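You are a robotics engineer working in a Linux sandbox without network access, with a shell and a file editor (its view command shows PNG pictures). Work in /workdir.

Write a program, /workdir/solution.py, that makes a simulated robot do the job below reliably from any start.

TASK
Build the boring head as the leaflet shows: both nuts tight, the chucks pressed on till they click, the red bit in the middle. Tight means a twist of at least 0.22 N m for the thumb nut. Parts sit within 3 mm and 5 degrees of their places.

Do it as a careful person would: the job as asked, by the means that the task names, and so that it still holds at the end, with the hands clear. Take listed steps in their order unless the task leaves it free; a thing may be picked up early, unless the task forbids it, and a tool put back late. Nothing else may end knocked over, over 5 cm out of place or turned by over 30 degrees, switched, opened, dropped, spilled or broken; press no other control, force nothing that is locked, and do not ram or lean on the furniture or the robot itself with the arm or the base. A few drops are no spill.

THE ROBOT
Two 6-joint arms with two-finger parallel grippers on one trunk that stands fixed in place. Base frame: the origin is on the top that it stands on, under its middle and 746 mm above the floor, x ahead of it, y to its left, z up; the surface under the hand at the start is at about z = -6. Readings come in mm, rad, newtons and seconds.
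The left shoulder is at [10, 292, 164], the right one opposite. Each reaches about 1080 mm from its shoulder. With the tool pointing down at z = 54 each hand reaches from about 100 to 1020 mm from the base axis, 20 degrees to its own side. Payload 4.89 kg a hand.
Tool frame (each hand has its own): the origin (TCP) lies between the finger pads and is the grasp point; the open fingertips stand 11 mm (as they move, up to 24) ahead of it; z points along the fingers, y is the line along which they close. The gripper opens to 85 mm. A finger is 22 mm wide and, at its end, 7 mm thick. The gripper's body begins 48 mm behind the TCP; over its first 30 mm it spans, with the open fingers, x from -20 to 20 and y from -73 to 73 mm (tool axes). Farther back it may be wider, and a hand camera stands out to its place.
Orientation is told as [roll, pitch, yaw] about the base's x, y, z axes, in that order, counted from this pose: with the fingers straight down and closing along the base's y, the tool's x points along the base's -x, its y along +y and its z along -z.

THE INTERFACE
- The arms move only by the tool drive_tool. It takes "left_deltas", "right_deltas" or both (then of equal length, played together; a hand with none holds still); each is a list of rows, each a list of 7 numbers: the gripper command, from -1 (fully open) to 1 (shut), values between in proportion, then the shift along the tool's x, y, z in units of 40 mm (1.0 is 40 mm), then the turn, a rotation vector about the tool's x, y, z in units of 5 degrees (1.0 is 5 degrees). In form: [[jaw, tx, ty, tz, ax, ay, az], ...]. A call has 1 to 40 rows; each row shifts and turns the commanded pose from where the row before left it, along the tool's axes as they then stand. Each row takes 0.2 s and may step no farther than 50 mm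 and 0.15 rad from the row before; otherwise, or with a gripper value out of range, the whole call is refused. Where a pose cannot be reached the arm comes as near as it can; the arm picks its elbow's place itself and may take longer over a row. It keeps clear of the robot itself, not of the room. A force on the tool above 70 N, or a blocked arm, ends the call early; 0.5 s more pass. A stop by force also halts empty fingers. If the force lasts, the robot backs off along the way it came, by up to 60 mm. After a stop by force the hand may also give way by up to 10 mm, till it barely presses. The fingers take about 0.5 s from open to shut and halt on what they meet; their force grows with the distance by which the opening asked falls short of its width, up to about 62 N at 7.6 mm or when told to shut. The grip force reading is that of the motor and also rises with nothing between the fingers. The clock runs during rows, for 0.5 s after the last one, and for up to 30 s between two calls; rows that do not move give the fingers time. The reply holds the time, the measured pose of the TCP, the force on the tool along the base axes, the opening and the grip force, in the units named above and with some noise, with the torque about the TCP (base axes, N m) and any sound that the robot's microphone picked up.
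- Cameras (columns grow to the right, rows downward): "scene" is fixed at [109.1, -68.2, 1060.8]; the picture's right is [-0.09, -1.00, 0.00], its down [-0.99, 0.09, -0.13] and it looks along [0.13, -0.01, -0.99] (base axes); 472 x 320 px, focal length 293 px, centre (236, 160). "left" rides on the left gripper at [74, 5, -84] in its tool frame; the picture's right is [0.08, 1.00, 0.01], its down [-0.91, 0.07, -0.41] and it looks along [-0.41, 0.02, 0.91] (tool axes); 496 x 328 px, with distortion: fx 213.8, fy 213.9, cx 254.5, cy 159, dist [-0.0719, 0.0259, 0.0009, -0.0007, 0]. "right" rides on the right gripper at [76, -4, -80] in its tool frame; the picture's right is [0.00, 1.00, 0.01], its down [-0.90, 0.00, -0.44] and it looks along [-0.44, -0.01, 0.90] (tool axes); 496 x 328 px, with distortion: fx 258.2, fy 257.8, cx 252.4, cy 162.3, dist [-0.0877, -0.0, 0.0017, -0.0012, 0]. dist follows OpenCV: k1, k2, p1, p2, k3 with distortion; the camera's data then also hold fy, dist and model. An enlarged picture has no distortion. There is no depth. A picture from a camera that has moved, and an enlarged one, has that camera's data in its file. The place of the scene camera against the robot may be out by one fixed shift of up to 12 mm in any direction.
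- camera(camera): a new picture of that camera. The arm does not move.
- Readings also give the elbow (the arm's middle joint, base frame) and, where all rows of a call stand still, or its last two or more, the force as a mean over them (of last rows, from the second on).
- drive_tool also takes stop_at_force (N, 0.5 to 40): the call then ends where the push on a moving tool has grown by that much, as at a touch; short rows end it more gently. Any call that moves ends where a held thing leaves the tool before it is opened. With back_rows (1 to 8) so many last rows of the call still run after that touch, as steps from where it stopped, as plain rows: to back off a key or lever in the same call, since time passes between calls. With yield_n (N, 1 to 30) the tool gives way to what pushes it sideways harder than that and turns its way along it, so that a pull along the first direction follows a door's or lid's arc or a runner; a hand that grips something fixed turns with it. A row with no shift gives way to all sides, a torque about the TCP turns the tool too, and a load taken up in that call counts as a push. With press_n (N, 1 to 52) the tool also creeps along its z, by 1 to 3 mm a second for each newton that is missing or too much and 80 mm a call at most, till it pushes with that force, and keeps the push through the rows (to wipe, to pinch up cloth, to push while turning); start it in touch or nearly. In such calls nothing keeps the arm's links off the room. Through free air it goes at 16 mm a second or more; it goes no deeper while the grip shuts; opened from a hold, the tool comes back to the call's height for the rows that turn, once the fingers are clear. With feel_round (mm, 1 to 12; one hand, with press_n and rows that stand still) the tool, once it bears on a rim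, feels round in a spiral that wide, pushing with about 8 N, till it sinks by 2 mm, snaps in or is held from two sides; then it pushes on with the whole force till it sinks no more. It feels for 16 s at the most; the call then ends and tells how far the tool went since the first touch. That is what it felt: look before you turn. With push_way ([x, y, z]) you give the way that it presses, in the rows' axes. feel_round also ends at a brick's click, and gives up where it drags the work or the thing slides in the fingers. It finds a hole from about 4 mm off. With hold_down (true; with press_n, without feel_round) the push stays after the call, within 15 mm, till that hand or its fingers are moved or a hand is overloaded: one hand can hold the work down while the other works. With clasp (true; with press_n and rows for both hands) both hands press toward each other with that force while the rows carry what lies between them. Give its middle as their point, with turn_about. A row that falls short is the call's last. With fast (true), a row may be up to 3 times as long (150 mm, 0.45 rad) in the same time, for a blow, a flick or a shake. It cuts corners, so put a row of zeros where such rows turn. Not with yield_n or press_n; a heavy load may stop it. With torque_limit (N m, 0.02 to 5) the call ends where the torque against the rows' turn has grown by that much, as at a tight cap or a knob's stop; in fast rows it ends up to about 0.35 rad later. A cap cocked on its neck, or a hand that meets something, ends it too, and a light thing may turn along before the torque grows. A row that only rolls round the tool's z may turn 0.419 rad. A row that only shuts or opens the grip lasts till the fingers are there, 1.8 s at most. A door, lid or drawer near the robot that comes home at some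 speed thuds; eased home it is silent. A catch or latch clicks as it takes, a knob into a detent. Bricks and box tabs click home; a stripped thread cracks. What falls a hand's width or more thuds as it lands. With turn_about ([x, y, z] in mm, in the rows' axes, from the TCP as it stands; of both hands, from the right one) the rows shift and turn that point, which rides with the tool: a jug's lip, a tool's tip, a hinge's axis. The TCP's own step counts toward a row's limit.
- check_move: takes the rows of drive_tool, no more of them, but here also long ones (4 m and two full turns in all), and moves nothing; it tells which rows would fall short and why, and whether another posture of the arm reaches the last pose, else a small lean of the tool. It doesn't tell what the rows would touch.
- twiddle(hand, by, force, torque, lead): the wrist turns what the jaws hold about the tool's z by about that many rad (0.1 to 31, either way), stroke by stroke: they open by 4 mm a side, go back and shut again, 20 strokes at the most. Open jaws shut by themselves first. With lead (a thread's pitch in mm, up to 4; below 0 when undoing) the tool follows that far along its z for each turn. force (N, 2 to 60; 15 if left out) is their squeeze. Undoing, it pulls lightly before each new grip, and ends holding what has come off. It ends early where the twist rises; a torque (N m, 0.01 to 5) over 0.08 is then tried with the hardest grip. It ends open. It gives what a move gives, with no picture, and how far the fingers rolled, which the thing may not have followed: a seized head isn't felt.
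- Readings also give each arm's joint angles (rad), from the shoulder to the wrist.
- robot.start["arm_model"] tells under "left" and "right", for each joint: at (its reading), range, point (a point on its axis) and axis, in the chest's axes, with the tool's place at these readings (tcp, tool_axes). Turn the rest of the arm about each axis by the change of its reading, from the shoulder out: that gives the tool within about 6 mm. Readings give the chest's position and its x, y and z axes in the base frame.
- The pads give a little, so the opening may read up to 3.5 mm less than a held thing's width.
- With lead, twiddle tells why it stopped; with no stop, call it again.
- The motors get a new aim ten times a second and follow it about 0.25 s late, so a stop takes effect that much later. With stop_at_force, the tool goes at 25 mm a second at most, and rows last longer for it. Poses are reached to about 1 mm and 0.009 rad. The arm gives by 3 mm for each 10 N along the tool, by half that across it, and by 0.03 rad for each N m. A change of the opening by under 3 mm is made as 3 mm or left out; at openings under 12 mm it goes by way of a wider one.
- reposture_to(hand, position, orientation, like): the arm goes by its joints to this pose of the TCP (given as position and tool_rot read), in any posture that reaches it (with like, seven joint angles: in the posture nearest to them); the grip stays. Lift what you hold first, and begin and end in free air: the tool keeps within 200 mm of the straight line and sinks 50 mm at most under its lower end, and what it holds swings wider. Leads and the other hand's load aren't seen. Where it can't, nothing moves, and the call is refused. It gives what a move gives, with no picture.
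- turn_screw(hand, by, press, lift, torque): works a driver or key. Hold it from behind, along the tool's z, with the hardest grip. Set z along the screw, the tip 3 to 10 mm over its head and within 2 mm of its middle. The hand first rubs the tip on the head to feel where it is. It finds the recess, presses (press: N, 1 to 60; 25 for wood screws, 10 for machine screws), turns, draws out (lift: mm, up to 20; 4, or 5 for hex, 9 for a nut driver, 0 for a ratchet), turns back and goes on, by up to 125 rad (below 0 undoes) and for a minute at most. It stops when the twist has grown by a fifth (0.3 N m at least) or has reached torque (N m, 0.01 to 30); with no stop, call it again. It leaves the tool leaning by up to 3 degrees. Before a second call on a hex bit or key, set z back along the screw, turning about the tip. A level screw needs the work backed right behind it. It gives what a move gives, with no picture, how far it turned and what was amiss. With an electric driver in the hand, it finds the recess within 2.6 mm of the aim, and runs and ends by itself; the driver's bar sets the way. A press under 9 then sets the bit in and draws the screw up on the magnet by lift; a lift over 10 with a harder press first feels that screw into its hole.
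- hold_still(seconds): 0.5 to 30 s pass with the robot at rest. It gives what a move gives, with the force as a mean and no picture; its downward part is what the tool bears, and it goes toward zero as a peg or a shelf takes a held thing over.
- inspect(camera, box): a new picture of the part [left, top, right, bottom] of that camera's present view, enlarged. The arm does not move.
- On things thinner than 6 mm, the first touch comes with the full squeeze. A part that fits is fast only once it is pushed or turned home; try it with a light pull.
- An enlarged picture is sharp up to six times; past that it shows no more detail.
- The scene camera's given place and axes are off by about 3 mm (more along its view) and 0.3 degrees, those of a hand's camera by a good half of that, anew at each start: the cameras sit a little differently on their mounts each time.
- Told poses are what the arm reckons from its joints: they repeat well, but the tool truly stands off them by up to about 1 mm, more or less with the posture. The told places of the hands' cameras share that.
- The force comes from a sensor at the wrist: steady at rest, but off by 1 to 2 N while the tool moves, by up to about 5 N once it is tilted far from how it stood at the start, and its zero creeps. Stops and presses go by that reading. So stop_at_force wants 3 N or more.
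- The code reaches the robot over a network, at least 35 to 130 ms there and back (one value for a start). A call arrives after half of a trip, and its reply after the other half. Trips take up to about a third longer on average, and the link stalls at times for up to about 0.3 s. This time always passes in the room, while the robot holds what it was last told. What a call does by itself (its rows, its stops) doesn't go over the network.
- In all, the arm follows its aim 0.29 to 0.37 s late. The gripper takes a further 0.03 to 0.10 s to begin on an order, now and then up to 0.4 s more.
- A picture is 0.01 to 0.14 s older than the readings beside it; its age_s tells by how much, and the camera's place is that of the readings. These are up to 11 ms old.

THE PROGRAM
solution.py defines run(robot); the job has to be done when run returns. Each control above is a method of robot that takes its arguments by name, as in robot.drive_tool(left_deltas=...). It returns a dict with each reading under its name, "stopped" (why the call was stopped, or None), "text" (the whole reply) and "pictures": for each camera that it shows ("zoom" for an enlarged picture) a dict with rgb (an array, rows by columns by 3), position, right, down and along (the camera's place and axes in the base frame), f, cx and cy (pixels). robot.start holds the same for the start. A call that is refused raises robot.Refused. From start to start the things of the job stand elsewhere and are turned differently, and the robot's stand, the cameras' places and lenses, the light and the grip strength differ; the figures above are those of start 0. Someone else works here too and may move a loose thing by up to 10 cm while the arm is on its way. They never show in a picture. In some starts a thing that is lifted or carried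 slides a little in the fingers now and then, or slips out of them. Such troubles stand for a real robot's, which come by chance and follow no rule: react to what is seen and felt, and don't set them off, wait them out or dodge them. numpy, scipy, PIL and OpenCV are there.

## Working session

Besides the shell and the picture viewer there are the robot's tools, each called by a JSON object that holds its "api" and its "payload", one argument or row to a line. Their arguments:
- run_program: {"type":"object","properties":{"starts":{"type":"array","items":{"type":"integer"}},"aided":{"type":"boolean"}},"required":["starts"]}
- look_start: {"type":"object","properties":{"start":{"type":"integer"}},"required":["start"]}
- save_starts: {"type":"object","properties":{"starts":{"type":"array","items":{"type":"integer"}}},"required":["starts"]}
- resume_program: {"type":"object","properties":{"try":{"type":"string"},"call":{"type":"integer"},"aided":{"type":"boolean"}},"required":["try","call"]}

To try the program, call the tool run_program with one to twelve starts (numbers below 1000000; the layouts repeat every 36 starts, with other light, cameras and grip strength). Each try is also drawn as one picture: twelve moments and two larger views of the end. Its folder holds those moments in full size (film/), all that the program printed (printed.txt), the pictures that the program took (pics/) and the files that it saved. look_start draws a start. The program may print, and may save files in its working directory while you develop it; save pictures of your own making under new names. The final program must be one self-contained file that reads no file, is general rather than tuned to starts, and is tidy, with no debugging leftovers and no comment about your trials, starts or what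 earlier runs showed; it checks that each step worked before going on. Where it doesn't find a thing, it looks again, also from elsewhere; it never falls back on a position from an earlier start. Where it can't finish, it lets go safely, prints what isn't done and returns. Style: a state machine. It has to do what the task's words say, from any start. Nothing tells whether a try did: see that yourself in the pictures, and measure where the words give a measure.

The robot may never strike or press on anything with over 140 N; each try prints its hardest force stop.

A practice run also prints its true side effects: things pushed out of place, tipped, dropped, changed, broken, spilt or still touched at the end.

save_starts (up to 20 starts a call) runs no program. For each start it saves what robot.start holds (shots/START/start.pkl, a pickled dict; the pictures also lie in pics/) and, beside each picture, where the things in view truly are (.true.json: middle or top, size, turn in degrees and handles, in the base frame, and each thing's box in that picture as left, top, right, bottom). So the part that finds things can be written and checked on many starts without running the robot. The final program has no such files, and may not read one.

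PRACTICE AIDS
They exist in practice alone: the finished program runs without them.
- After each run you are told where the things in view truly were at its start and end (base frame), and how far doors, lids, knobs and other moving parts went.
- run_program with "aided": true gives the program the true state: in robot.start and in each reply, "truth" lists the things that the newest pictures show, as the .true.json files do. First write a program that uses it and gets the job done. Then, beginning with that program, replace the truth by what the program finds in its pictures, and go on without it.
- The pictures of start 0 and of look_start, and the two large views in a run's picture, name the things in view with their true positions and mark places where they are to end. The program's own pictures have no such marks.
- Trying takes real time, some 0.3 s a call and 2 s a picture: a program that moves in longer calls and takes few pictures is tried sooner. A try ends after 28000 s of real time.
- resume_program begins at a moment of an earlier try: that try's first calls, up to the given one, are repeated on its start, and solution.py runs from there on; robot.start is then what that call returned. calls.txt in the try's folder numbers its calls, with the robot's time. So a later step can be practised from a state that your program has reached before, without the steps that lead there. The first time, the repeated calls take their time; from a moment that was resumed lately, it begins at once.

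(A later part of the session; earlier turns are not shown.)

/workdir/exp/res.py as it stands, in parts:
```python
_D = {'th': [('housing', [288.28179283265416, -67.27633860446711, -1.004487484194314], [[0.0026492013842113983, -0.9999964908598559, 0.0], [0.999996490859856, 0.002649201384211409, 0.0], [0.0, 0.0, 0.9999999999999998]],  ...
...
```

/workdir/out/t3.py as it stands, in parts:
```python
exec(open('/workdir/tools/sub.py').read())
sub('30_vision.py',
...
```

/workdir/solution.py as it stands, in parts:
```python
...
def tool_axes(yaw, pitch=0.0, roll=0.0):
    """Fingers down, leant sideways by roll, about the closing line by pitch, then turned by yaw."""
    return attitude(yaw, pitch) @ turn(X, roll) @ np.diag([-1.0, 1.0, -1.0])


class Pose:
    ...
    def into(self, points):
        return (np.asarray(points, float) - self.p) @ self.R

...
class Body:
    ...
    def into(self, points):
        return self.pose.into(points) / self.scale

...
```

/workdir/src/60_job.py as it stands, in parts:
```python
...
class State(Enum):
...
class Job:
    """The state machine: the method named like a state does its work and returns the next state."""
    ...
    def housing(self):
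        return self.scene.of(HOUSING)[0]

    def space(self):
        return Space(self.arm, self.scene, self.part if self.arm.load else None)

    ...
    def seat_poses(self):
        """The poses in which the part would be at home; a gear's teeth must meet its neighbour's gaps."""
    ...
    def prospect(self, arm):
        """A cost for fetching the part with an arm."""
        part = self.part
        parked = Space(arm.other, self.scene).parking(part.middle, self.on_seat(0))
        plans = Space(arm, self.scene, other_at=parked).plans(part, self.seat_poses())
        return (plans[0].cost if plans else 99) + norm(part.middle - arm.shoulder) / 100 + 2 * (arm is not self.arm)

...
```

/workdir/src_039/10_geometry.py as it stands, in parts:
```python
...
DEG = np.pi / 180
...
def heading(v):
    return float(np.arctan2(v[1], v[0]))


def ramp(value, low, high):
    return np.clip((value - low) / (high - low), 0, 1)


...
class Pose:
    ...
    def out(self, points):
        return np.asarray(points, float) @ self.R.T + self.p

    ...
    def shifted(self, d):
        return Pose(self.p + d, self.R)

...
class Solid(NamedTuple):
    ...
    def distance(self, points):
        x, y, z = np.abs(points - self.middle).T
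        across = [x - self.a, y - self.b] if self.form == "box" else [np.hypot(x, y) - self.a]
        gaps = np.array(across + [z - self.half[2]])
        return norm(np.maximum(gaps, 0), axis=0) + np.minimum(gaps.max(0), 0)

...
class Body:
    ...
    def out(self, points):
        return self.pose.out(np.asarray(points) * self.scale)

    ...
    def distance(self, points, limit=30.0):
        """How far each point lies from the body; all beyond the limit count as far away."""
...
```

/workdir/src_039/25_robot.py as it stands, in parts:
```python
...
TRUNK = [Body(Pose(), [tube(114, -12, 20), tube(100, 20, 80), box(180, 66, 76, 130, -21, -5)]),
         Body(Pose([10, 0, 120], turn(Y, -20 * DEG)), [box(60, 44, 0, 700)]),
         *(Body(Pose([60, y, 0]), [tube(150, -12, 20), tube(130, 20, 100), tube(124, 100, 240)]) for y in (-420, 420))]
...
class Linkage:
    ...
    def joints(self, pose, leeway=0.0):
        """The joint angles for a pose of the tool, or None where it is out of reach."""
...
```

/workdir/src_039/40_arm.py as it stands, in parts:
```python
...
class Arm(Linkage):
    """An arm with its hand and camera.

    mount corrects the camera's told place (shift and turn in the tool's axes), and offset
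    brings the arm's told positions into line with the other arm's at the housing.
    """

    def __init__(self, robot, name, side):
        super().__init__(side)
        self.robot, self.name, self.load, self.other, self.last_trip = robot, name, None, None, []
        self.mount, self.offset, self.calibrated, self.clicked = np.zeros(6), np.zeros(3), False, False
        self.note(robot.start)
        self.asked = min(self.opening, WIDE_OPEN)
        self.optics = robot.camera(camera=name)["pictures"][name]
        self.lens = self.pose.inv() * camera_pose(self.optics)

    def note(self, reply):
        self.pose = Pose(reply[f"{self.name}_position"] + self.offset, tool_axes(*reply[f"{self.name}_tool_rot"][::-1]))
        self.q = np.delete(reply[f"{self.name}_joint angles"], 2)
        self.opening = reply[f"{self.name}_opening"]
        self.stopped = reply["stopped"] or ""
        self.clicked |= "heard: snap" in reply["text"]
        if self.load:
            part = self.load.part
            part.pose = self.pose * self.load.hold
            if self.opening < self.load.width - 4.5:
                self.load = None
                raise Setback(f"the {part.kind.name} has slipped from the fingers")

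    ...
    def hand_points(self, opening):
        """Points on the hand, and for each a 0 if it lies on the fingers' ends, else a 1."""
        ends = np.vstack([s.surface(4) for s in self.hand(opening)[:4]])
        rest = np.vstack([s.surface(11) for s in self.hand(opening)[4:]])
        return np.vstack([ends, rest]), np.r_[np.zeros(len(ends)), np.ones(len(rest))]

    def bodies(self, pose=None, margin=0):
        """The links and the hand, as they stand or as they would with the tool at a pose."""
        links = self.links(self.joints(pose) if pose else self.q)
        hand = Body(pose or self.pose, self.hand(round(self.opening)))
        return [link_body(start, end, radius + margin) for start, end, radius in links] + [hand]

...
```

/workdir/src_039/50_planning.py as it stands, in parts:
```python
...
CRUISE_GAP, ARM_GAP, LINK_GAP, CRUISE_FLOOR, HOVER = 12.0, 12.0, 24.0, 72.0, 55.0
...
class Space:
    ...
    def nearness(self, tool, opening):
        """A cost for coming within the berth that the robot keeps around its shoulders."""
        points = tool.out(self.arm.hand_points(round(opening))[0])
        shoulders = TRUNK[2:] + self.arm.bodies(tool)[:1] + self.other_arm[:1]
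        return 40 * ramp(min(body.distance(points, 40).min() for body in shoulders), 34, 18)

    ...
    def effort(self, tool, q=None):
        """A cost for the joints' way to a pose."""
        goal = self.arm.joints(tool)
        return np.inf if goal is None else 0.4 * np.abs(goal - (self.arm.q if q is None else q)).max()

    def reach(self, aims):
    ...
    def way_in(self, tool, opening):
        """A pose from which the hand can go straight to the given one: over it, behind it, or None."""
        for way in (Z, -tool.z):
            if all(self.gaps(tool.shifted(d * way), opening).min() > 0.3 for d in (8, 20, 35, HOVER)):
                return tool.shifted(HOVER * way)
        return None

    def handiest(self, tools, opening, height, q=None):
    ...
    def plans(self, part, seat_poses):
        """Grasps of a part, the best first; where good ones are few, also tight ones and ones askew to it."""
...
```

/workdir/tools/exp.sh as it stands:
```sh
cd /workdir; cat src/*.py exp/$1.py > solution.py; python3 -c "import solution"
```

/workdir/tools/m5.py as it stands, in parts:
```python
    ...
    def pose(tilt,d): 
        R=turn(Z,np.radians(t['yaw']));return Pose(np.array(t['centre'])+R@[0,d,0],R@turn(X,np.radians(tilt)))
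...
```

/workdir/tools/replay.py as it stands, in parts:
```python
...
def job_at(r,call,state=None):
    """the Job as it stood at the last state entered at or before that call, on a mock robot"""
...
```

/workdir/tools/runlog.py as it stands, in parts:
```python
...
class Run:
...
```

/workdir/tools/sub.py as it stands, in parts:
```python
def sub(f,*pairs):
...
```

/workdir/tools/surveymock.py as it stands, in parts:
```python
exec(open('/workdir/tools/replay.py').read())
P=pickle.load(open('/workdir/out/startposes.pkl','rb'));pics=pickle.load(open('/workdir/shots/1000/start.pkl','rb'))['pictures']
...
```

```bash
cd /workdir && export OMP_NUM_THREADS=1 OPENBLAS_NUM_THREADS=1 && grep -n "GRIPS" -A26 src/22_tables.py | head -60; cat > /tmp/b1.py <<'E'
exec(open('/workdir/tools/replay.py').read())
r=Run('043_start177')
for c in (250,251,264,275):
    print(c,r.log[c][0],r.log[c][2]['text'][:700].replace('\n',' | '))
    print([np.round(x,2).tolist() for x in list(r.log[c][1].values())[0][-5:]])
for c,side in ((251,1),(264,0)):
    j=job_at(r,c,'RECOVER');a=j.arm=j.arms[side];sp=j.space();t=a.pose
    print(c,t.p,'z',t.z,'x',t.R[:,0],'other q',a.other.q, 'q',a.q)
    P=t.out(a.hand_points(40)[0]);L=a.hand_points(40)[0]
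    for n,b in zip(['base r','base l','own shoulder','other shoulder','other upper'],TRUNK[2:]+a.bodies(t)[:1]+a.other.bodies()[:2]):
        d=b.distance(P,200);i=d.argmin();print('  ',n,round(d[i],1),P[i],L[i])
E
python3 /tmp/b1.py
```

```text
17:SPINDLE_GRIPS = [Grip(10, 30), Grip(10, 44, cost=2), Grip(10, 38, 15, 4, 3), Grip(10, 42, 30, 6, 5),
18-                 Grip(10, 45, 45, 6, 7), Grip(10, 48, 55, 5, 8), Grip(10, 44, 75, 2, 9), Grip(10, 43, 98, 4, 10),
19-                 Grip(44, 18, 113, 7, 12)]
20:BIT_GRIPS = [Grip(7.6, 38), Grip(7.6, 42, 20, 4, 4), Grip(7.6, 44, 45, -6.3, 8, feel=2),
21-             Grip(10, 26, 90, 3.4, 10, feel=2), Grip(10, 2, 90, 3.4, 11, feel=2), Grip(7.6, 66, 90, 2.4, 12, feel=2),
22-             Grip(10, 20, 65, -1.3, 13, feel=2), Grip(10, 20, 115, -1.3, 13, feel=2),
23-             Grip(10, 14, 135, -6.3, 14, feel=2), Grip(70, 35, 90, 3.4, 14, roll=90),
24-             Grip(70, 35, 90, 3.4, 15, aside=7, roll=90), Grip(70, 35, 90, 2.6, 18, aside=8.5, roll=90)]
25:GRIPS = {
26-    BEARING: [Grip(26, 5), Grip(26, 7.6, cost=3), Grip(26, 4.5, 15, cost=5), Grip(26, 13.9, 30, 8, 7),
27-              Grip(26, 13.4, 45, 5.7, 9), Grip(26, 8, 55, 3, 10, aside=5), Grip(26, 6, 90, 7, 10),
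28-              Grip(12, 6, 90, 4, 12, roll=90)],
29:    SPINDLE: SPINDLE_GRIPS,
30:    MOUNTED: SPINDLE_GRIPS,
31-    COVER: [Grip(56, 8), Grip(56, 8, cost=3, aside=20), Grip(56, 22, cost=4), Grip(56, 12, 20, cost=5),
32-            Grip(56, 26, cost=7), Grip(56, 26, cost=8, aside=20), Grip(56, 8, cost=9, aside=60),
33-            Grip(56, 15, 45, 3, 9), Grip(56, 15, 135, 3, 10), Grip(30, 15, 90, -22, 12, roll=90)],
34-    WASHER: [Grip(22, 1.1, feel=2), Grip(22, 1.1, cost=3, aside=6, feel=2),
35-             Grip(22, 4, 15, 2, 6, aside=7, feel=3), Grip(22, 4.5, 25, 2, 10, aside=7, feel=3),
36-             Grip(22, 3.8, 35, 2, 12, aside=9, feel=3), Grip(22, 2, 45, 5, 13, aside=4),
37-             Grip(22, 2, 90, 6, 14), Grip(22, 3.8, 45, 2, 15, aside=9, feel=3), Grip(4, 2, 90, 5, 16, roll=90)],
38-    NUT: [Grip(29.3, 6), Grip(29.3, 9.5, cost=3), Grip(29.3, 7, 15, cost=4), Grip(29.3, 8, 30, cost=6),
39-          Grip(29.3, 13, 45, 5, 8), Grip(29.3, 1.4, 135, 7.5, 8), Grip(29.3, 14, 55, 4, 10),
40-          Grip(29.3, 11, 90, 7, 10), Grip(29.3, 13.5, 180, cost=10), Grip(16, 8, 90, 4, 12, roll=90)],
41-    CHUCK: [Grip(18, 20), Grip(18, 24, 20, 2, 3), Grip(18, 24, 46, -0.5, 4), Grip(18, 36, 46, -0.5, 7),
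42-            Grip(18, 30, 90, 7, 8), Grip(18, 28, 65, 3, 9), Grip(21, 4, 90, 7, 9), Grip(18, 43, 90, 7, 9),
43-            Grip(18, 30, 90, 2.2, 10), Grip(18, 34, 115, 3, 10), Grip(21, 8, 115, 4, 10), Grip(18, 41, 65, 3, 10),
44-            Grip(18, 36, 135, -1, 11), Grip(21, 12, 135, 1, 11), Grip(21, -3, 90, 4, 11), Grip(18, 49, 90, 4, 11),
45-            Grip(46, 23, 90, 7, 12, roll=90), Grip(46, 23, 90, 7, 13, aside=6, roll=90),
46-            Grip(46, 23, 90, 1.5, 14, roll=90), Grip(46, 23, 90, 5, 15, aside=11, roll=90)],
47:    RED_BIT: BIT_GRIPS,
48:    BLACK_BIT: BIT_GRIPS,
49-}
50-
51-
52-class Seat(NamedTuple):
53-    """A part's place: x along the housing, and the nominal heights of its foot over the housing's foot.
54-
55-    At entry it meets what it goes on, below caught it can only be on it, and at home it is seated.
56-    A push fit has a face, that far over its foot, on which it is pressed home.
57-    """
58-    kind: Kind
59-    x: float
60-    entry: float
61-    caught: float
62-    home: float
63-    face: float = 0
64-
65-
66-SEATS = ([Seat(BEARING, x, 30, 28.6, 24, 12) for x in SPINDLES_AT]
67-         + [Seat(SPINDLE, x, 36, 33.6, 24.6, 23.6) for x in SPINDLES_AT[::-1]]
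68-         + [Seat(COVER, 0, 87.6, 35, 30)]
69-         + [Seat(WASHER, x, 80, 64, 60) for x in STUDS_AT]
70-         + [Seat(NUT, x, 80, 76, 64) for x in STUDS_AT]
71-         + [Seat(CHUCK, x, 87.6, 74, 65.6, 46) for x in SPINDLES_AT]
72-         + [Seat(RED_BIT if x == 0 else BLACK_BIT, x, 111.6, 98, 92.2) for x in SPINDLES_AT])
73-MOUNTED_SEAT = Seat(MOUNTED, 0, 30.6, 29.2, 24.6, 23.6)
74-BLOCK_TOP, RACK_HOLE_FLOOR = 30.0, 4.5
250 check_move every row is in reach
[[-1.0, -0.04, -0.0, -0.09, 0.0, 0.0, 0.0], [-1.0, -0.07, 0.02, 0.03, -0.5, -0.48, -0.9], [-1.0, -0.07, 0.01, 0.03, -0.44, -0.54, -0.9], [-1.0, -0.06, -0.01, 0.03, -0.37, -0.59, -0.89], [-1.0, 0.69, -0.0, 1.19, 0.0, 0.0, 0.0]]
251 drive_tool time_s: 695.2 | left_position: [-132.0, 693.5, 404.4] | left_tool_rot: [0.0, 0.002, 2.18] | left_ft_force: [-0.3, 0.1, 0.1] | left_ft_torque: [0.01, -0.05, -0.02] | left_opening: 84.7 | left_grip_force: 0.1 | left_joint angles: [-2.594, -0.421, 0.0, 1.749, 1.326, 1.573, -0.414] | left_elbow: [212.0, 336.2, 552.0] | right_position: [133.2, 328.3, 79.2] | right_tool_rot: [0.004, -0.412, 2.156] | right_ft_force: [0.8, -0.9, -0.2] | right_ft_torque: [0.09, 0.09, 0.0] | right_opening: 40.1 | right_grip_force: 0.1 | right_joint angles: [1.183, 0.634, 0.0, 1.562, 2.433, 1.232, -0.932] | right_elbow: [148.1, -184.0, 507.0] | right joints allow a turn about the tool's z of: [0.0, -0.175] | chest position: [-0.2, 0.1, 163.8] | chest axes:
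[[0.07, -0.04, -0.0, -0.09, 0.0, 0.0, 0.0], [0.07, -0.07, 0.02, 0.03, -0.5, -0.48, -0.9], [0.07, -0.07, 0.01, 0.03, -0.44, -0.54, -0.9], [0.07, -0.06, -0.01, 0.03, -0.37, -0.59, -0.89], [0.07, 0.0, 0.0, 0.0, 0.0, 0.0, 0.0]]
264 drive_tool time_s: 727.9 | left_position: [144.0, 327.4, 82.8] | left_tool_rot: [0.012, 0.774, -0.655] | left_ft_force: [-0.5, 0.1, -1.6] | left_ft_torque: [0.1, 0.05, -0.03] | left_opening: 39.5 | left_grip_force: 0.2 | left_joint angles: [0.265, -0.274, 0.0, 2.538, 1.532, 1.85, -0.286] | left_elbow: [-53.1, 443.2, 573.1] | right_position: [378.9, -316.5, 397.3] | right_tool_rot: [-0.002, 0.002, 0.316] | right_ft_force: [-0.7, 0.4, -0.1] | right_ft_torque: [-0.04, -0.09, -0.02] | right_opening: 85.1 | right_grip_force: 0.1 | right_joint angles: [-0.096, -0.422, 0.0, 1.766, 1.342, 1.573, -0.412] | right_elbow: [-113.1, -395.8, 551.9] | left joints allow a turn about the tool's z of: [2.094, -0.175] | chest position: [-0.3, 0.1, 163.8] | ch
[[0.07, 0.14, -0.09, 0.13, -0.62, 0.11, 0.66], [0.07, 0.13, -0.11, 0.12, -0.62, 0.11, 0.66], [0.07, 0.12, -0.09, 0.12, -0.62, 0.11, 0.65], [0.07, 0.12, -0.1, 0.11, -0.62, 0.11, 0.65], [0.07, 0.0, 0.0, 0.0, 0.0, 0.0, 0.0]]
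275 drive_tool time_s: 750.1 | left_position: [145.0, 327.6, 83.0] | left_tool_rot: [0.0, 0.772, -0.643] | left_ft_force: [-0.2, 0.5, -1.4] | left_ft_torque: [0.04, 0.05, 0.04] | left_opening: 40.1 | left_grip_force: 0.1 | left_joint angles: [0.248, -0.276, 0.0, 2.538, 1.531, 1.843, -0.291] | left_elbow: [-54.1, 442.3, 573.0] | right_position: [378.9, -316.5, 397.3] | right_tool_rot: [-0.002, 0.002, 0.316] | right_ft_force: [-0.3, 0.4, -0.2] | right_ft_torque: [-0.05, -0.02, -0.02] | right_opening: 85.1 | right_grip_force: 0.0 | right_joint angles: [-0.096, -0.422, 0.0, 1.766, 1.342, 1.573, -0.412] | right_elbow: [-113.1, -395.8, 551.9] | left joints allow a turn about the tool's z of: [2.618, -3.316] | chest position: [-0.3, 0.1, 163.8] | che
[[0.07, 0.14, -0.09, 0.13, -0.62, 0.1, 0.66], [0.07, 0.13, -0.11, 0.13, -0.62, 0.1, 0.66], [0.07, 0.13, -0.09, 0.12, -0.62, 0.11, 0.65], [0.07, 0.12, -0.1, 0.12, -0.62, 0.11, 0.65], [0.07, 0.0, 0.0, 0.0, 0.0, 0.0, 0.0]]
251 [133.2 328.3  79.2] z [-0.22  0.33 -0.92] x [ 0.51 -0.76 -0.4 ] other q [-2.59 -0.42  1.75  1.32  1.57 -0.41] q [ 1.18  0.63  1.56  2.43  1.23 -0.93]
   base r 999.0 [146.46 357.06  68.57] [-11.  -27.   16.3]
   base l 30.9 [107.63 340.22 163.99] [-56.  15. -68.]
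   own shoulder 999.0 [146.46 357.06  68.57] [-11.  -27.   16.3]
   other shoulder 34.9 [132.61 356.83 163.88] [-56. -15. -68.]
   other upper 113.0 [140.94 362.37 163.84] [-56. -25. -68.]
264 [144.  327.4  82.8] z [-0.55  0.44 -0.72] x [-0.57  0.44  0.7 ] other q [-0.09 -0.42  1.77  1.34  1.57 -0.41] q [ 0.27 -0.27  2.54  1.53  1.85 -0.29]
   base r 999.0 [124.7  308.43  63.22] [-11.  -27.   16.3]
   base l 34.8 [137.88 357.66  74.71] [11.  20.  22.3]
   own shoulder 35.7 [112.68 265.49 124.59] [ 20.   -67.71 -39.7 ]
   other shoulder 999.0 [124.7  308.43  63.22] [-11.  -27.   16.3]
   other upper 999.0 [124.7  308.43  63.22] [-11.  -27.   16.3]
```

```bash
cd /workdir && export OMP_NUM_THREADS=1 OPENBLAS_NUM_THREADS=1 && cat > /tmp/b2.py <<'E'
exec(open('/workdir/tools/replay.py').read())
r=Run('043_start177')
def gaps(a,t,o):
    P=t.out(a.hand_points(round(o))[0])
    return [round(b.distance(P,200).min()) for b in TRUNK[3:]+a.bodies(t)[:1]+a.other.bodies()[:1]]
for c,side in ((247,1),(262,0)):
    j=job_at(r,c,'APPROACH');a=j.arm=j.arms[side];sp=j.space()
    pl=sp.plans(j.part,j.seat_poses());print(a.name,len(pl))
    for p in pl[:26]:
        print('  ',round(p.cost),tuple(p.grip)[:4],round(p.opening),'from',round(heading(-p.tool.z)/DEG),'cam',round(p.tool.R[2,0],1),gaps(a,p.tool,p.opening),gaps(a,p.hover,p.opening),a.joints(p.tool.shifted(-55*p.tool.z)) is not None and gaps(a,p.tool.shifted(-55*p.tool.z),p.opening),p.direct)
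print(heading(j.part.middle-j.arms[0].shoulder)/DEG)
for c in range(247,251):
    e=r.log[c];print(c,e[0],e[2].get('right_position'),e[2].get('right_tool_rot'),e[2]['text'][:160] if e[0]=='check_move' else '')
E
python3 /tmp/b2.py
```

```text
right 77
   57 (26, 4.5, 15, 0) 40 from -60 cam -0.3 [9, 999, 26] [9, 999, 15] [23, 999, 29] False
   57 (26, 4.5, 15, 0) 40 from -45 cam -0.3 [9, 999, 20] [9, 999, 9] [23, 999, 23] False
   59 (26, 13.9, 30, 8) 40 from -60 cam -0.5 [14, 999, 48] [24, 999, 39] [51, 999, 66] False
   59 (26, 13.9, 30, 8) 40 from -45 cam -0.5 [14, 999, 43] [24, 999, 33] [51, 999, 60] False
   59 (26, 13.9, 30, 8) 40 from -30 cam -0.5 [7, 999, 38] [17, 999, 27] [45, 999, 53] False
   59 (26, 13.9, 30, 8) 40 from -75 cam -0.5 [7, 999, 50] [17, 999, 42] [45, 999, 69] False
   59 (26, 13.9, 30, 8) 40 from -90 cam -0.5 [2, 999, 48] [12, 999, 42] [37, 999, 69] False
   60 (26, 13.9, 30, 8) 40 from -15 cam -0.5 [2, 999, 33] [12, 999, 23] [37, 999, 45] False
   60 (26, 13.9, 30, 8) 40 from -30 cam 0.5 [7, 999, 32] [10, 999, 36] [34, 999, 50] False
   60 (26, 13.9, 30, 8) 40 from -15 cam 0.5 [2, 999, 32] [12, 999, 29] [36, 999, 51] False
   60 (26, 13.9, 30, 8) 40 from -45 cam 0.5 [6, 999, 32] [6, 999, 33] [32, 999, 47] False
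   61 (26, 13.4, 45, 5.7) 40 from -45 cam -0.7 [16, 999, 69] [26, 999, 60] [64, 999, 99] False
   61 (26, 13.4, 45, 5.7) 40 from -15 cam -0.7 [3, 999, 55] [13, 999, 42] [49, 999, 82] False
   62 (26, 13.4, 45, 5.7) 40 from -15 cam 0.7 [3, 999, 52] [13, 999, 42] [49, 999, 79] False
   62 (26, 13.4, 45, 5.7) 40 from 0 cam -0.7 [1, 999, 47] [8, 999, 27] [40, 999, 64] False
   62 (26, 13.4, 45, 5.7) 40 from -45 cam 0.7 [16, 999, 52] [26, 999, 58] [64, 999, 88] False
   62 (26, 13.4, 45, 5.7) 40 from 0 cam 0.7 [1, 999, 48] [8, 999, 27] [40, 999, 64] False
   72 (26, 4.5, 15, 0) 40 from -55 cam -0.3 [10, 999, 25] [10, 999, 13] [24, 999, 27] False
   72 (26, 4.5, 15, 0) 40 from -60 cam -0.3 [9, 999, 26] [9, 999, 15] [23, 999, 29] False
   72 (26, 4.5, 15, 0) 40 from -65 cam -0.3 [7, 999, 27] [7, 999, 16] [22, 999, 30] False
   72 (26, 4.5, 15, 0) 40 from -50 cam -0.3 [10, 999, 22] [10, 999, 11] [24, 999, 25] False
   72 (26, 4.5, 15, 0) 40 from -70 cam -0.3 [5, 999, 28] [5, 999, 18] [19, 999, 32] False
   72 (26, 4.5, 15, 0) 40 from -45 cam -0.3 [9, 999, 20] [9, 999, 9] [23, 999, 23] False
   72 (26, 4.5, 15, 0) 40 from -40 cam -0.3 [7, 999, 19] [7, 999, 9] [21, 999, 21] False
   72 (26, 4.5, 15, 0) 40 from -75 cam -0.3 [3, 999, 28] [3, 999, 18] [17, 999, 32] False
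   72 (26, 4.5, 15, 0) 40 from -35 cam -0.3 [5, 999, 18] [5, 999, 10] [19, 999, 20] False
left 36
   61 (26, 13.4, 45, 5.7) 40 from -15 cam 0.7 [5, 22, 999] [15, 15, 999] [51, 59, 999] False
   61 (26, 13.4, 45, 5.7) 40 from -45 cam 0.7 [17, 43, 999] [27, 27, 999] [66, 73, 999] False
   61 (26, 13.4, 45, 5.7) 40 from 0 cam 0.7 [1, 6, 999] [42, 48, 999] [42, 48, 999] False
   62 (26, 13.4, 45, 5.7) 40 from -15 cam -0.7 [5, 25, 999] [15, 12, 999] False False
   62 (26, 13.4, 45, 5.7) 40 from -45 cam -0.7 [17, 43, 999] [27, 27, 999] [66, 73, 999] False
   73 (26, 13.4, 45, 5.7) 40 from -50 cam 0.7 [19, 45, 999] [29, 28, 999] [68, 73, 999] False
   74 (26, 13.4, 45, 5.7) 40 from -50 cam -0.7 [19, 45, 999] [29, 28, 999] [68, 73, 999] False
   76 (26, 13.4, 45, 5.7) 40 from -15 cam 0.7 [5, 22, 999] [15, 15, 999] [51, 59, 999] False
   76 (26, 13.4, 45, 5.7) 40 from -10 cam 0.7 [4, 17, 999] [14, 11, 999] [48, 56, 999] False
   76 (26, 13.4, 45, 5.7) 40 from -20 cam 0.7 [7, 27, 999] [17, 18, 999] [54, 63, 999] False
   76 (26, 13.4, 45, 5.7) 40 from -40 cam 0.7 [16, 40, 999] [26, 26, 999] [64, 71, 999] False
   76 (26, 13.4, 45, 5.7) 40 from -5 cam 0.7 [2, 12, 999] [12, 8, 999] [45, 52, 999] False
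   76 (26, 13.4, 45, 5.7) 40 from -45 cam 0.7 [17, 43, 999] [27, 27, 999] [66, 73, 999] False
   76 (26, 13.4, 45, 5.7) 40 from -35 cam 0.7 [13, 37, 999] [23, 25, 999] [62, 70, 999] False
   76 (26, 13.4, 45, 5.7) 40 from 0 cam 0.7 [1, 6, 999] [10, 3, 999] [42, 48, 999] False
   76 (26, 13.4, 45, 5.7) 40 from -95 cam 0.7 [4, 47, 999] [13, 20, 999] [48, 60, 999] False
   77 (26, 13.4, 45, 5.7) 40 from -100 cam 0.7 [2, 45, 999] [12, 18, 999] [45, 57, 999] False
   77 (26, 13.4, 45, 5.7) 40 from -90 cam 0.7 [5, 48, 999] [15, 22, 999] [51, 63, 999] False
   77 (26, 13.4, 45, 5.7) 40 from -95 cam -0.7 [4, 48, 999] [13, 20, 999] [48, 60, 999] False
   77 (26, 13.4, 45, 5.7) 40 from -45 cam -0.7 [17, 43, 999] [27, 27, 999] [66, 73, 999] False
   77 (26, 13.4, 45, 5.7) 40 from -100 cam -0.7 [2, 47, 999] [12, 18, 999] [45, 57, 999] False
   87 (26, 8, 55, 3) 40 from -15 cam 0.8 [6, 48, 999] [15, 24, 999] [57, 77, 999] False
   87 (26, 8, 55, 3) 40 from 0 cam 0.8 [3, 32, 999] [11, 14, 999] [47, 65, 999] False
   89 (26, 8, 55, 3) 34 from 15 cam 0.8 [1, 12, 999] [38, 51, 999] [38, 51, 999] False
   102 (26, 8, 55, 3) 40 from -10 cam 0.8 [5, 43, 999] [14, 21, 999] [54, 74, 999] False
   102 (26, 8, 55, 3) 40 from -15 cam 0.8 [6, 48, 999] [15, 24, 999] [57, 77, 999] False
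-52.263599826599
247 inspect None None 
248 check_move None None right hand would fall short: row 4 (row 4: the arm would meet the other arm; short by 45.0 mm and 0.0 rad; another posture of the arm reaches the last pose)
249 check_move None None right hand would fall short: row 5 (row 5: the arm would meet the other arm; short by 52.0 mm and 0.017 rad; another posture of the arm reaches the last pose)
250 check_move None None every row is in reach
```

```bash
cd /workdir && export OMP_NUM_THREADS=1 OPENBLAS_NUM_THREADS=1 && grep -n "def ramp" -A4 src/10_geometry.py; grep "robot's body" runs/040_start193/printed.txt; cat > /tmp/e1.py <<'E'
exec(open('/workdir/tools/sub.py').read())
sub('40_arm.py',
'''    brings the arm's told positions into line with the other arm's at the housing.
''','''    brings the arm's told positions into line with the other arm's at the housing.
    cramps holds the joint angles at which the arm was stopped by the robot's own body.
''',
'''False, False
        self.note(robot.start)''','''False, False
        self.cramps = []
        self.note(robot.start)''',
'''reply["text"]
        if self.load:''','''reply["text"]
        if "robot's body" in self.stopped:
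            self.cramps.append(self.q)
        if self.load:''')
sub('50_planning.py',
'''        return 40 * ramp(min(body.distance(points, 40).min() for body in shoulders), 34, 18)''',
'''        gap = min(body.distance(points, 40).min() for body in shoulders)
        return 40 * ramp(gap, 34, 18) + 20 * ramp(gap, 18, 0)''',
'''        """A cost for the joints' way to a pose."""
        goal = self.arm.joints(tool)
        return np.inf if goal is None else 0.4 * np.abs(goal - (self.arm.q if q is None else q)).max()
''','''        """A cost for the joints' way to a pose, and for ending near a posture that has proved too cramped."""
        goal = self.arm.joints(tool)
        if goal is None:
            return np.inf
        cramped = sum(ramp(np.abs(goal - cramp).max(), 0.5, 0) for cramp in self.arm.cramps)
        return 0.4 * np.abs(goal - (self.arm.q if q is None else q)).max() + 25 * cramped
''',
'''        """A pose from which the hand can go straight to the given one: over it, behind it, or None."""
        for way in (Z, -tool.z):
            if all(self.gaps(tool.shifted(d * way), opening).min() > 0.3 for d in (8, 20, 35, HOVER)):
                return tool.shifted(HOVER * way)
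        return None
''','''        """A pose from which the hand can go straight to the given one: over it, behind it, or None."""
        hovers = [tool.shifted(HOVER * way) for way in (Z, -tool.z)
                  if all(self.gaps(tool.shifted(d * way), opening).min() > 0.3 for d in (8, 20, 35, HOVER))]
        return min(hovers, key=lambda hover: self.nearness(hover, opening), default=None)
''')
E
python3 /tmp/e1.py && sh tools/build.sh && python3 /tmp/b2.py | cut -c1-150 | awk 'NR<=9 || (NR>=28 && NR<=34)'; python3 tools/mkres.py 043_start177 237 14; grep -o "('bearing', \[[^]]*\]" exp/res.py; grep -o "'todo': [0-9]*" exp/res.py
```

```text
43:def ramp(value, low, high):
44-    return np.clip((value - low) / (high - low), 0, 1)
45-
46-
47-def circle(radius, z=0.0, count=8):
EXAMINE: the left hand did not get where it was sent (stopped in row 30 (left hand): the arm was blocked (arm near the robot's body); the commanded pose is now the measured one)
2040 solution.py
right 77
   64 (26, 13.9, 30, 8) 40 from -60 cam -0.5 [14, 999, 48] [51, 999, 66] [51, 999, 66] False
   64 (26, 13.4, 45, 5.7) 40 from -45 cam -0.7 [16, 999, 69] [64, 999, 99] [64, 999, 99] False
   64 (26, 13.9, 30, 8) 40 from -45 cam -0.5 [14, 999, 43] [51, 999, 60] [51, 999, 60] False
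   65 (26, 13.4, 45, 5.7) 40 from -45 cam 0.7 [16, 999, 52] [64, 999, 88] [64, 999, 88] False
   67 (26, 4.5, 15, 0) 40 from -60 cam -0.3 [9, 999, 26] [23, 999, 29] [23, 999, 29] False
   67 (26, 4.5, 15, 0) 40 from -45 cam -0.3 [9, 999, 20] [23, 999, 23] [23, 999, 23] False
   71 (26, 13.9, 30, 8) 40 from -75 cam -0.5 [7, 999, 50] [45, 999, 69] [45, 999, 69] False
   71 (26, 13.9, 30, 8) 40 from -30 cam -0.5 [7, 999, 38] [45, 999, 53] [45, 999, 53] False
left 36
   62 (26, 13.4, 45, 5.7) 40 from -45 cam 0.7 [17, 43, 999] [66, 73, 999] [66, 73, 999] False
   63 (26, 13.4, 45, 5.7) 40 from -45 cam -0.7 [17, 43, 999] [66, 73, 999] [66, 73, 999] False
   73 (26, 13.4, 45, 5.7) 40 from -50 cam 0.7 [19, 45, 999] [68, 73, 999] [68, 73, 999] False
   74 (26, 13.4, 45, 5.7) 40 from -50 cam -0.7 [19, 45, 999] [68, 73, 999] [68, 73, 999] False
   75 (26, 13.4, 45, 5.7) 40 from -15 cam 0.7 [5, 22, 999] [51, 59, 999] [51, 59, 999] False
   76 (26, 13.4, 45, 5.7) 40 from -15 cam -0.7 [5, 25, 999] [15, 12, 999] False False
('bearing', [123.99739671614475, 338.8800439290471, 2.01424433738359]
('bearing', [275.1429549351343, 50.26320499495643, 26.18949034403054]
'todo': 16
```

```bash
cd /workdir && cat >> exp/res.py <<'E'
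_D['th'].append(('bearing', [274.6, 89.6, 26.19], np.eye(3).tolist(), _D['scale'], 1.0, 1)); _D['todo'] = 15
_rec = Job.recover
def _recover(j):
    s = _rec(j)
    return State.END if j.setbacks > 5 else s
Job.recover = _recover
E
cp exp/res.py exp/res177.py; sh tools/exp.sh res177
```

```text
(no output)
```

{"api": "resume_program", "payload": {
  "try": "042_start177",
  "call": 172,
  "aided": true
}}

```text
start 177: the program ran to its end; ended at 424 s after 83 calls; force stops 0; side effects: none; picture: runs/044_start177/film.png
truly, at the start (base frame, mm): ball bearing middle [425.0, -67.0, 3.0], turned 80.0 degrees; geared spindle middle [313.0, 542.0, 28.0], turned -27.0 degrees; ball bearing middle [173.0, 330.0, 3.0], turned 92.0 degrees; geared spindle middle [170.0, 161.0, 28.0], turned 75.0 degrees; ball bearing middle [171.0, -14.0, 3.0], turned 5.0 degrees; geared spindle middle [153.0, 243.0, 28.0], turned 50.0 degrees; black dowel bit middle [331.0, -268.0, 35.0], turned -89.0 degrees; red dowel bit middle [331.0, -229.0, 35.0], turned -89.0 degrees; gear cover middle [467.0, 116.0, 12.0], turned -101.0 degrees; thick washer middle [328.0, -100.0, 25.0], turned -89.0 degrees; thick washer middle [336.0, -139.0, 26.0], turned -85.0 degrees; quick chuck middle [176.0, 76.0, 7.0], turned 55.0 degrees; quick chuck middle [246.0, -59.0, 7.0], turned -174.0 degrees; quick chuck middle [466.0, 305.0, 7.0], turned 106.0 degrees; thumb nut middle [132.0, -58.0, 5.0], turned 2.0 degrees; head leaflet middle [648.0, 28.0, 121.0], turned -87.0 degrees
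truly, at the end (base frame, mm): ball bearing middle [275.0, 90.0, 26.0], turned 126.0 degrees; geared spindle middle [313.0, 542.0, 28.0], turned -27.0 degrees; ball bearing middle [274.0, 129.0, 26.0], turned 104.0 degrees; geared spindle middle [170.0, 161.0, 28.0], turned 75.0 degrees; ball bearing middle [276.0, 50.0, 27.0], turned -9.0 degrees; geared spindle middle [153.0, 243.0, 28.0], turned 50.0 degrees; black dowel bit middle [331.0, -268.0, 35.0], turned -89.0 degrees; red dowel bit middle [331.0, -229.0, 35.0], turned -89.0 degrees; black dowel bit middle [330.0, -189.0, 35.0], turned -89.0 degrees; gear cover middle [467.0, 116.0, 12.0], turned -101.0 degrees; thick washer middle [328.0, -100.0, 25.0], turned -89.0 degrees; thick washer middle [336.0, -139.0, 26.0], turned -85.0 degrees; quick chuck middle [176.0, 76.0, 7.0], turned 55.0 degrees; quick chuck middle [246.0, -59.0, 7.0], turned -174.0 degrees; quick chuck middle [466.0, 305.0, 7.0], turned 106.0 degrees; thumb nut middle [132.0, -58.0, 5.0], turned 2.0 degrees
```

```bash
cd /workdir && d=$(ls -d runs/*_start177 | tail -1); echo $d; grep -v '^$' $d/printed.txt | grep -v "Not done" | cut -c1-230 | tail -75
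```

```text
runs/044_start177
280s #2 >EXAMINE l bearing
   plans 26 1.5s 63.4 (26, 13.4, 45, 5.7) o40 False
   plans 78 5.4s 62.6 (26, 13.4, 45, 5.7) o40 False
   confirm bearing 0.80 [123.4 338.1   8.4] t0 y0 moved [-0.6 -0.8  0.5] TRUE[-1.4  0.9 -5.4] t0
294s #8 >APPROACH l bearing
   plans 26 1.3s 63.1 (26, 13.4, 45, 5.7) o40 False
   confirm bearing 0.69 [123.4 337.7   8.4] t0 y-0 moved [ 0.1 -0.4  0. ] TRUE[-1.4  1.3 -5.4] t0
   plans 28 1.4s 61.7 (26, 13.4, 45, 5.7) o40 False
   PLAN 62 (26, 13.4, 45, 5.7) o40 lean45 skew0
305s #13 >PICK l bearing
  #14 dr stop_5 p[132.2 328.9  28.2] F[0 0 0] o40.1  
313s #18 >LAY_DOWN l bearing
  #21 dr stop_4 p[384.4 174.6  28.8] F[0 0 1] o22.4 TOUCH 
323s #24 >EXAMINE l bearing
   plans 16 0.5s 1.6 (26, 5, 0, 0) o40 True
   plans 16 0.6s 1.7 (26, 5, 0, 0) o40 True
   confirm bearing 0.76 [384.3 193.    8.4] t0 y-0 moved [-0.1  5.7 -0.1] TRUE[ 0.7 -2.  -5.4] t0
331s #30 >APPROACH l bearing
   plans 16 0.5s 1.4 (26, 5, 0, 0) o40 True
   confirm bearing 0.77 [384.4 193.    8.4] t0 y-0 moved [0.2 0.  0. ] TRUE[ 0.6 -2.  -5.4] t0
   plans 16 0.5s 1.4 (26, 5, 0, 0) o40 True
   PLAN 1 (26, 5, 0, 0) o40 lean0 skew0
336s #35 >PICK l bearing
  #36 dr stop_5 p[384.9 193.4  31.6] F[0 0 1] o40.1  
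PICK: the fingers shut to 0.0 mm, which is not the bearing's width
341s #37 >RECOVER l bearing
344s #40 >EXAMINE l bearing
   plans 32 1.9s 1.4 (26, 5, 0, 0) o40 True
   plans 32 2.0s 1.7 (26, 5, 0, 0) o40 True
   confirm bearing 0.73 [382.7 191.3   8.4] t0 y0 moved [-1.7 -1.7  0. ] TRUE[ 0.3 -0.3 -5.4] t0
368s #49 >APPROACH r bearing
   plans 32 2.1s 1.3 (26, 5, 0, 0) o40 True
   confirm bearing 0.74 [382.8 191.3   8.4] t0 y0 moved [0.1 0.1 0. ] TRUE[ 0.2 -0.3 -5.4] t0
   plans 32 2.1s 1.3 (26, 5, 0, 0) o40 True
   PLAN 1 (26, 5, 0, 0) o40 lean0 skew0
377s #54 >PICK r bearing
  #55 dr stop_5 p[382.6 190.8  26.1] F[0 0 1] o40.1  
384s #59 >INSERT r bearing
  #63 dr stop_7 p[273.7 128.7  54.5] F[0 1 1] o25.6 TOUCH 
  #64 dr press10 p[274.  128.8  50.3] F[-3  0 11] o25.6  
  #65 dr stop_10 p[273.9 128.8  50.3] F[-1 -1 17] o25.6  
   foot-home bearing [0.2 0.1 0.4]
400s #67 >FASTEN r bearing
  #71 dr stop_4 p[273.9 128.9  56.6] F[0 0 1] o0.0 TOUCH 
  #73 dr press52 p[273.8 128.9  56. ] F[ 0  2 52] o0.0  
   touch -0.21
413s #75 >CHECK r bearing
   fit check bearing 0.80 [274.2 129.1  32.4] t0 y46 moved [0.3 0.  0.3]
The bearing at +39 mm is seated.
   checked TRUE[ 0.1 -0.1 -6.1] t0
415s #78 >FINISH r bearing
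END sim 424s real 149s cpu 23s
```

```bash
cd /workdir && export OMP_NUM_THREADS=1 OPENBLAS_NUM_THREADS=1 && grep -A3 "fit calibrate" runs/043_start177/printed.txt | cut -c1-170; cat > /tmp/b3.py <<'E'
exec(open('/workdir/tools/replay.py').read())
r=Run('043_start177')
n=0
for i,e in enumerate(r.log):
    if e[0]=='drive_tool' and 'stop_at_force' in e[1] and n<2:
        n+=1;h='left' if 'left_deltas' in e[1] else 'right'
        t=Pose(e[2][h+'_position'],tool_axes(*e[2][h+'_tool_rot'][::-1]));l=t.into(np.array([275,90,t.p[2]]))
        print(i,h,t.p,'finger end to seated bearing rim:',round(norm(np.maximum(np.abs(l[:2])-[11,7],0))-13,1))
E
python3 /tmp/b3.py
cat > /tmp/e2.py <<'E'
exec(open('/workdir/tools/sub.py').read())
sub('60_job.py','if plans else 99)','if plans else 120)')
E
python3 /tmp/e2.py; sh tools/build.sh final; awk 'length>120' solution.py | wc -l; python3 tools/unused.py; diff out/final_039.py solution.py; cp solution.py out/final_045.py; cp -r src src_045; head -20 tools/smoke.py
```

```text
   fit calibrate housing 0.84 [274.5  89.7  33.9] t0 y91 moved [-0.2  2.3 -0.7]
  #66 dr stop_4 p[274.5 109.4  55.9] F[0 0 2] o0.0 TOUCH 
   touch +8.04
   mount [ 0.9  1.1 -8.  -1.5  2.1  0.2] offset [0. 0. 0.] s 0.9851 [274.5  89.7   2.5]
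--
   fit calibrate housing 0.83 [274.5  89.6  35.1] t0 y91 moved [ 0.  -0.1 -6.9]
  #92 dr stop_4 p[273.5 109.5  50.3] F[0 1 2] o0.0 TOUCH 
   touch +1.30
   fit calibrate leaflet 0.70 [631.   25.  124.7] t60 y-177 moved [1.1 1.1 0.2]
   fit calibrate board 0.71 [321.2 360.3  11.8] t0 y91 moved [-0.1  1.3 -0.6]
   fit calibrate board 0.76 [ 329.7 -179.6   12.3] t0 y91 moved [ 1.5  1.3 -0.1]
   fit calibrate cover 0.71 [468.2 115.9  16.5] t0 y79 moved [-0.5  1.9 -0.8]
   found housing 1.00 [274.5  89.7  42. ] t0 y91; leaflet 0.70 [631.   25.  124.7] t60 y-177; board 0.71 [321.2 360.3  11.8] t0 y91; cover 0.71 [468.2 115.9  16.5] t0 y79
   mount [-2.   1.9 -1.4  1.3  0.5 -1. ] offset [-0.   0.1  5.6] s 0.9851 [274.5  89.7   2.5]
405s #94 >SEARCH r 
66 left [274.5 109.4  55.9] finger end to seated bearing rim: -5.1
92 right [273.5 109.5  50.3] finger end to seated bearing rim: -1.4
1971 solution.py
0
['lay_down', 'calibrate', 'check', 'examine', 'recover', 'approach', '__mul__', 'fasten', 'survey', 'peer', '_', 'pick', 'finish', 'choose', 'insert']
1066a1067
>     cramps holds the joint angles at which the arm was stopped by the robot's own body.
1072a1074
>         self.cramps = []
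1083a1086,1087
>         if "robot's body" in self.stopped:
>             self.cramps.append(self.q)
1355c1359,1360
<         return 40 * ramp(min(body.distance(points, 40).min() for body in shoulders), 34, 18)
---
>         gap = min(body.distance(points, 40).min() for body in shoulders)
>         return 40 * ramp(gap, 34, 18) + 20 * ramp(gap, 18, 0)
1362c1367
<         """A cost for the joints' way to a pose."""
---
>         """A cost for the joints' way to a pose, and for ending near a posture that has proved too cramped."""
1364c1369,1372
<         return np.inf if goal is None else 0.4 * np.abs(goal - (self.arm.q if q is None else q)).max()
---
>         if goal is None:
>             return np.inf
>         cramped = sum(ramp(np.abs(goal - cramp).max(), 0.5, 0) for cramp in self.arm.cramps)
>         return 0.4 * np.abs(goal - (self.arm.q if q is None else q)).max() + 25 * cramped
1426,1429c1434,1436
<         for way in (Z, -tool.z):
<             if all(self.gaps(tool.shifted(d * way), opening).min() > 0.3 for d in (8, 20, 35, HOVER)):
<                 return tool.shifted(HOVER * way)
<         return None
---
>         hovers = [tool.shifted(HOVER * way) for way in (Z, -tool.z)
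>                   if all(self.gaps(tool.shifted(d * way), opening).min() > 0.3 for d in (8, 20, 35, HOVER))]
>         return min(hovers, key=lambda hover: self.nearness(hover, opening), default=None)
1620c1627
<         return (plans[0].cost if plans else 99) + norm(part.middle - arm.shoulder) / 100 + 2 * (arm is not self.arm)
---
>         return (plans[0].cost if plans else 120) + norm(part.middle - arm.shoulder) / 100 + 2 * (arm is not self.arm)
# replays FASTEN's approach in logged scenes on the mock robot
exec(open('/workdir/tools/replay.py').read())
for name in sys.argv[1:]:
    r=Run(name);S=pickle.load(open(r.d+'/scenes.pkl','rb'));out=[]
    for e in S:
        if e[1]!='FASTEN': continue
        j=job_at(r,e[0],'FASTEN');j.arm=min(j.arms,key=lambda a:norm(a.pose.p-j.part.middle));p,s=j.part,j.seat;sp=j.space()
        if p.kind is NUT: pt,o=j.on_seat(j.housing.into(p.pose.p)[2]+7),41.3
        elif s.face: pt,o=j.on_seat(s.home+s.face),24*(p.kind in GEARED)
        else: continue
        out.append(len(sp.handiest([Pose(pt+fingertip(o)*Z,tool_axes(j.arm.pose.yaw+y*DEG)) for y in range(0,360,15)],o,12)));j.come_over(pt,24+40*(p.kind in GEARED),o)
    print(name,out)
```

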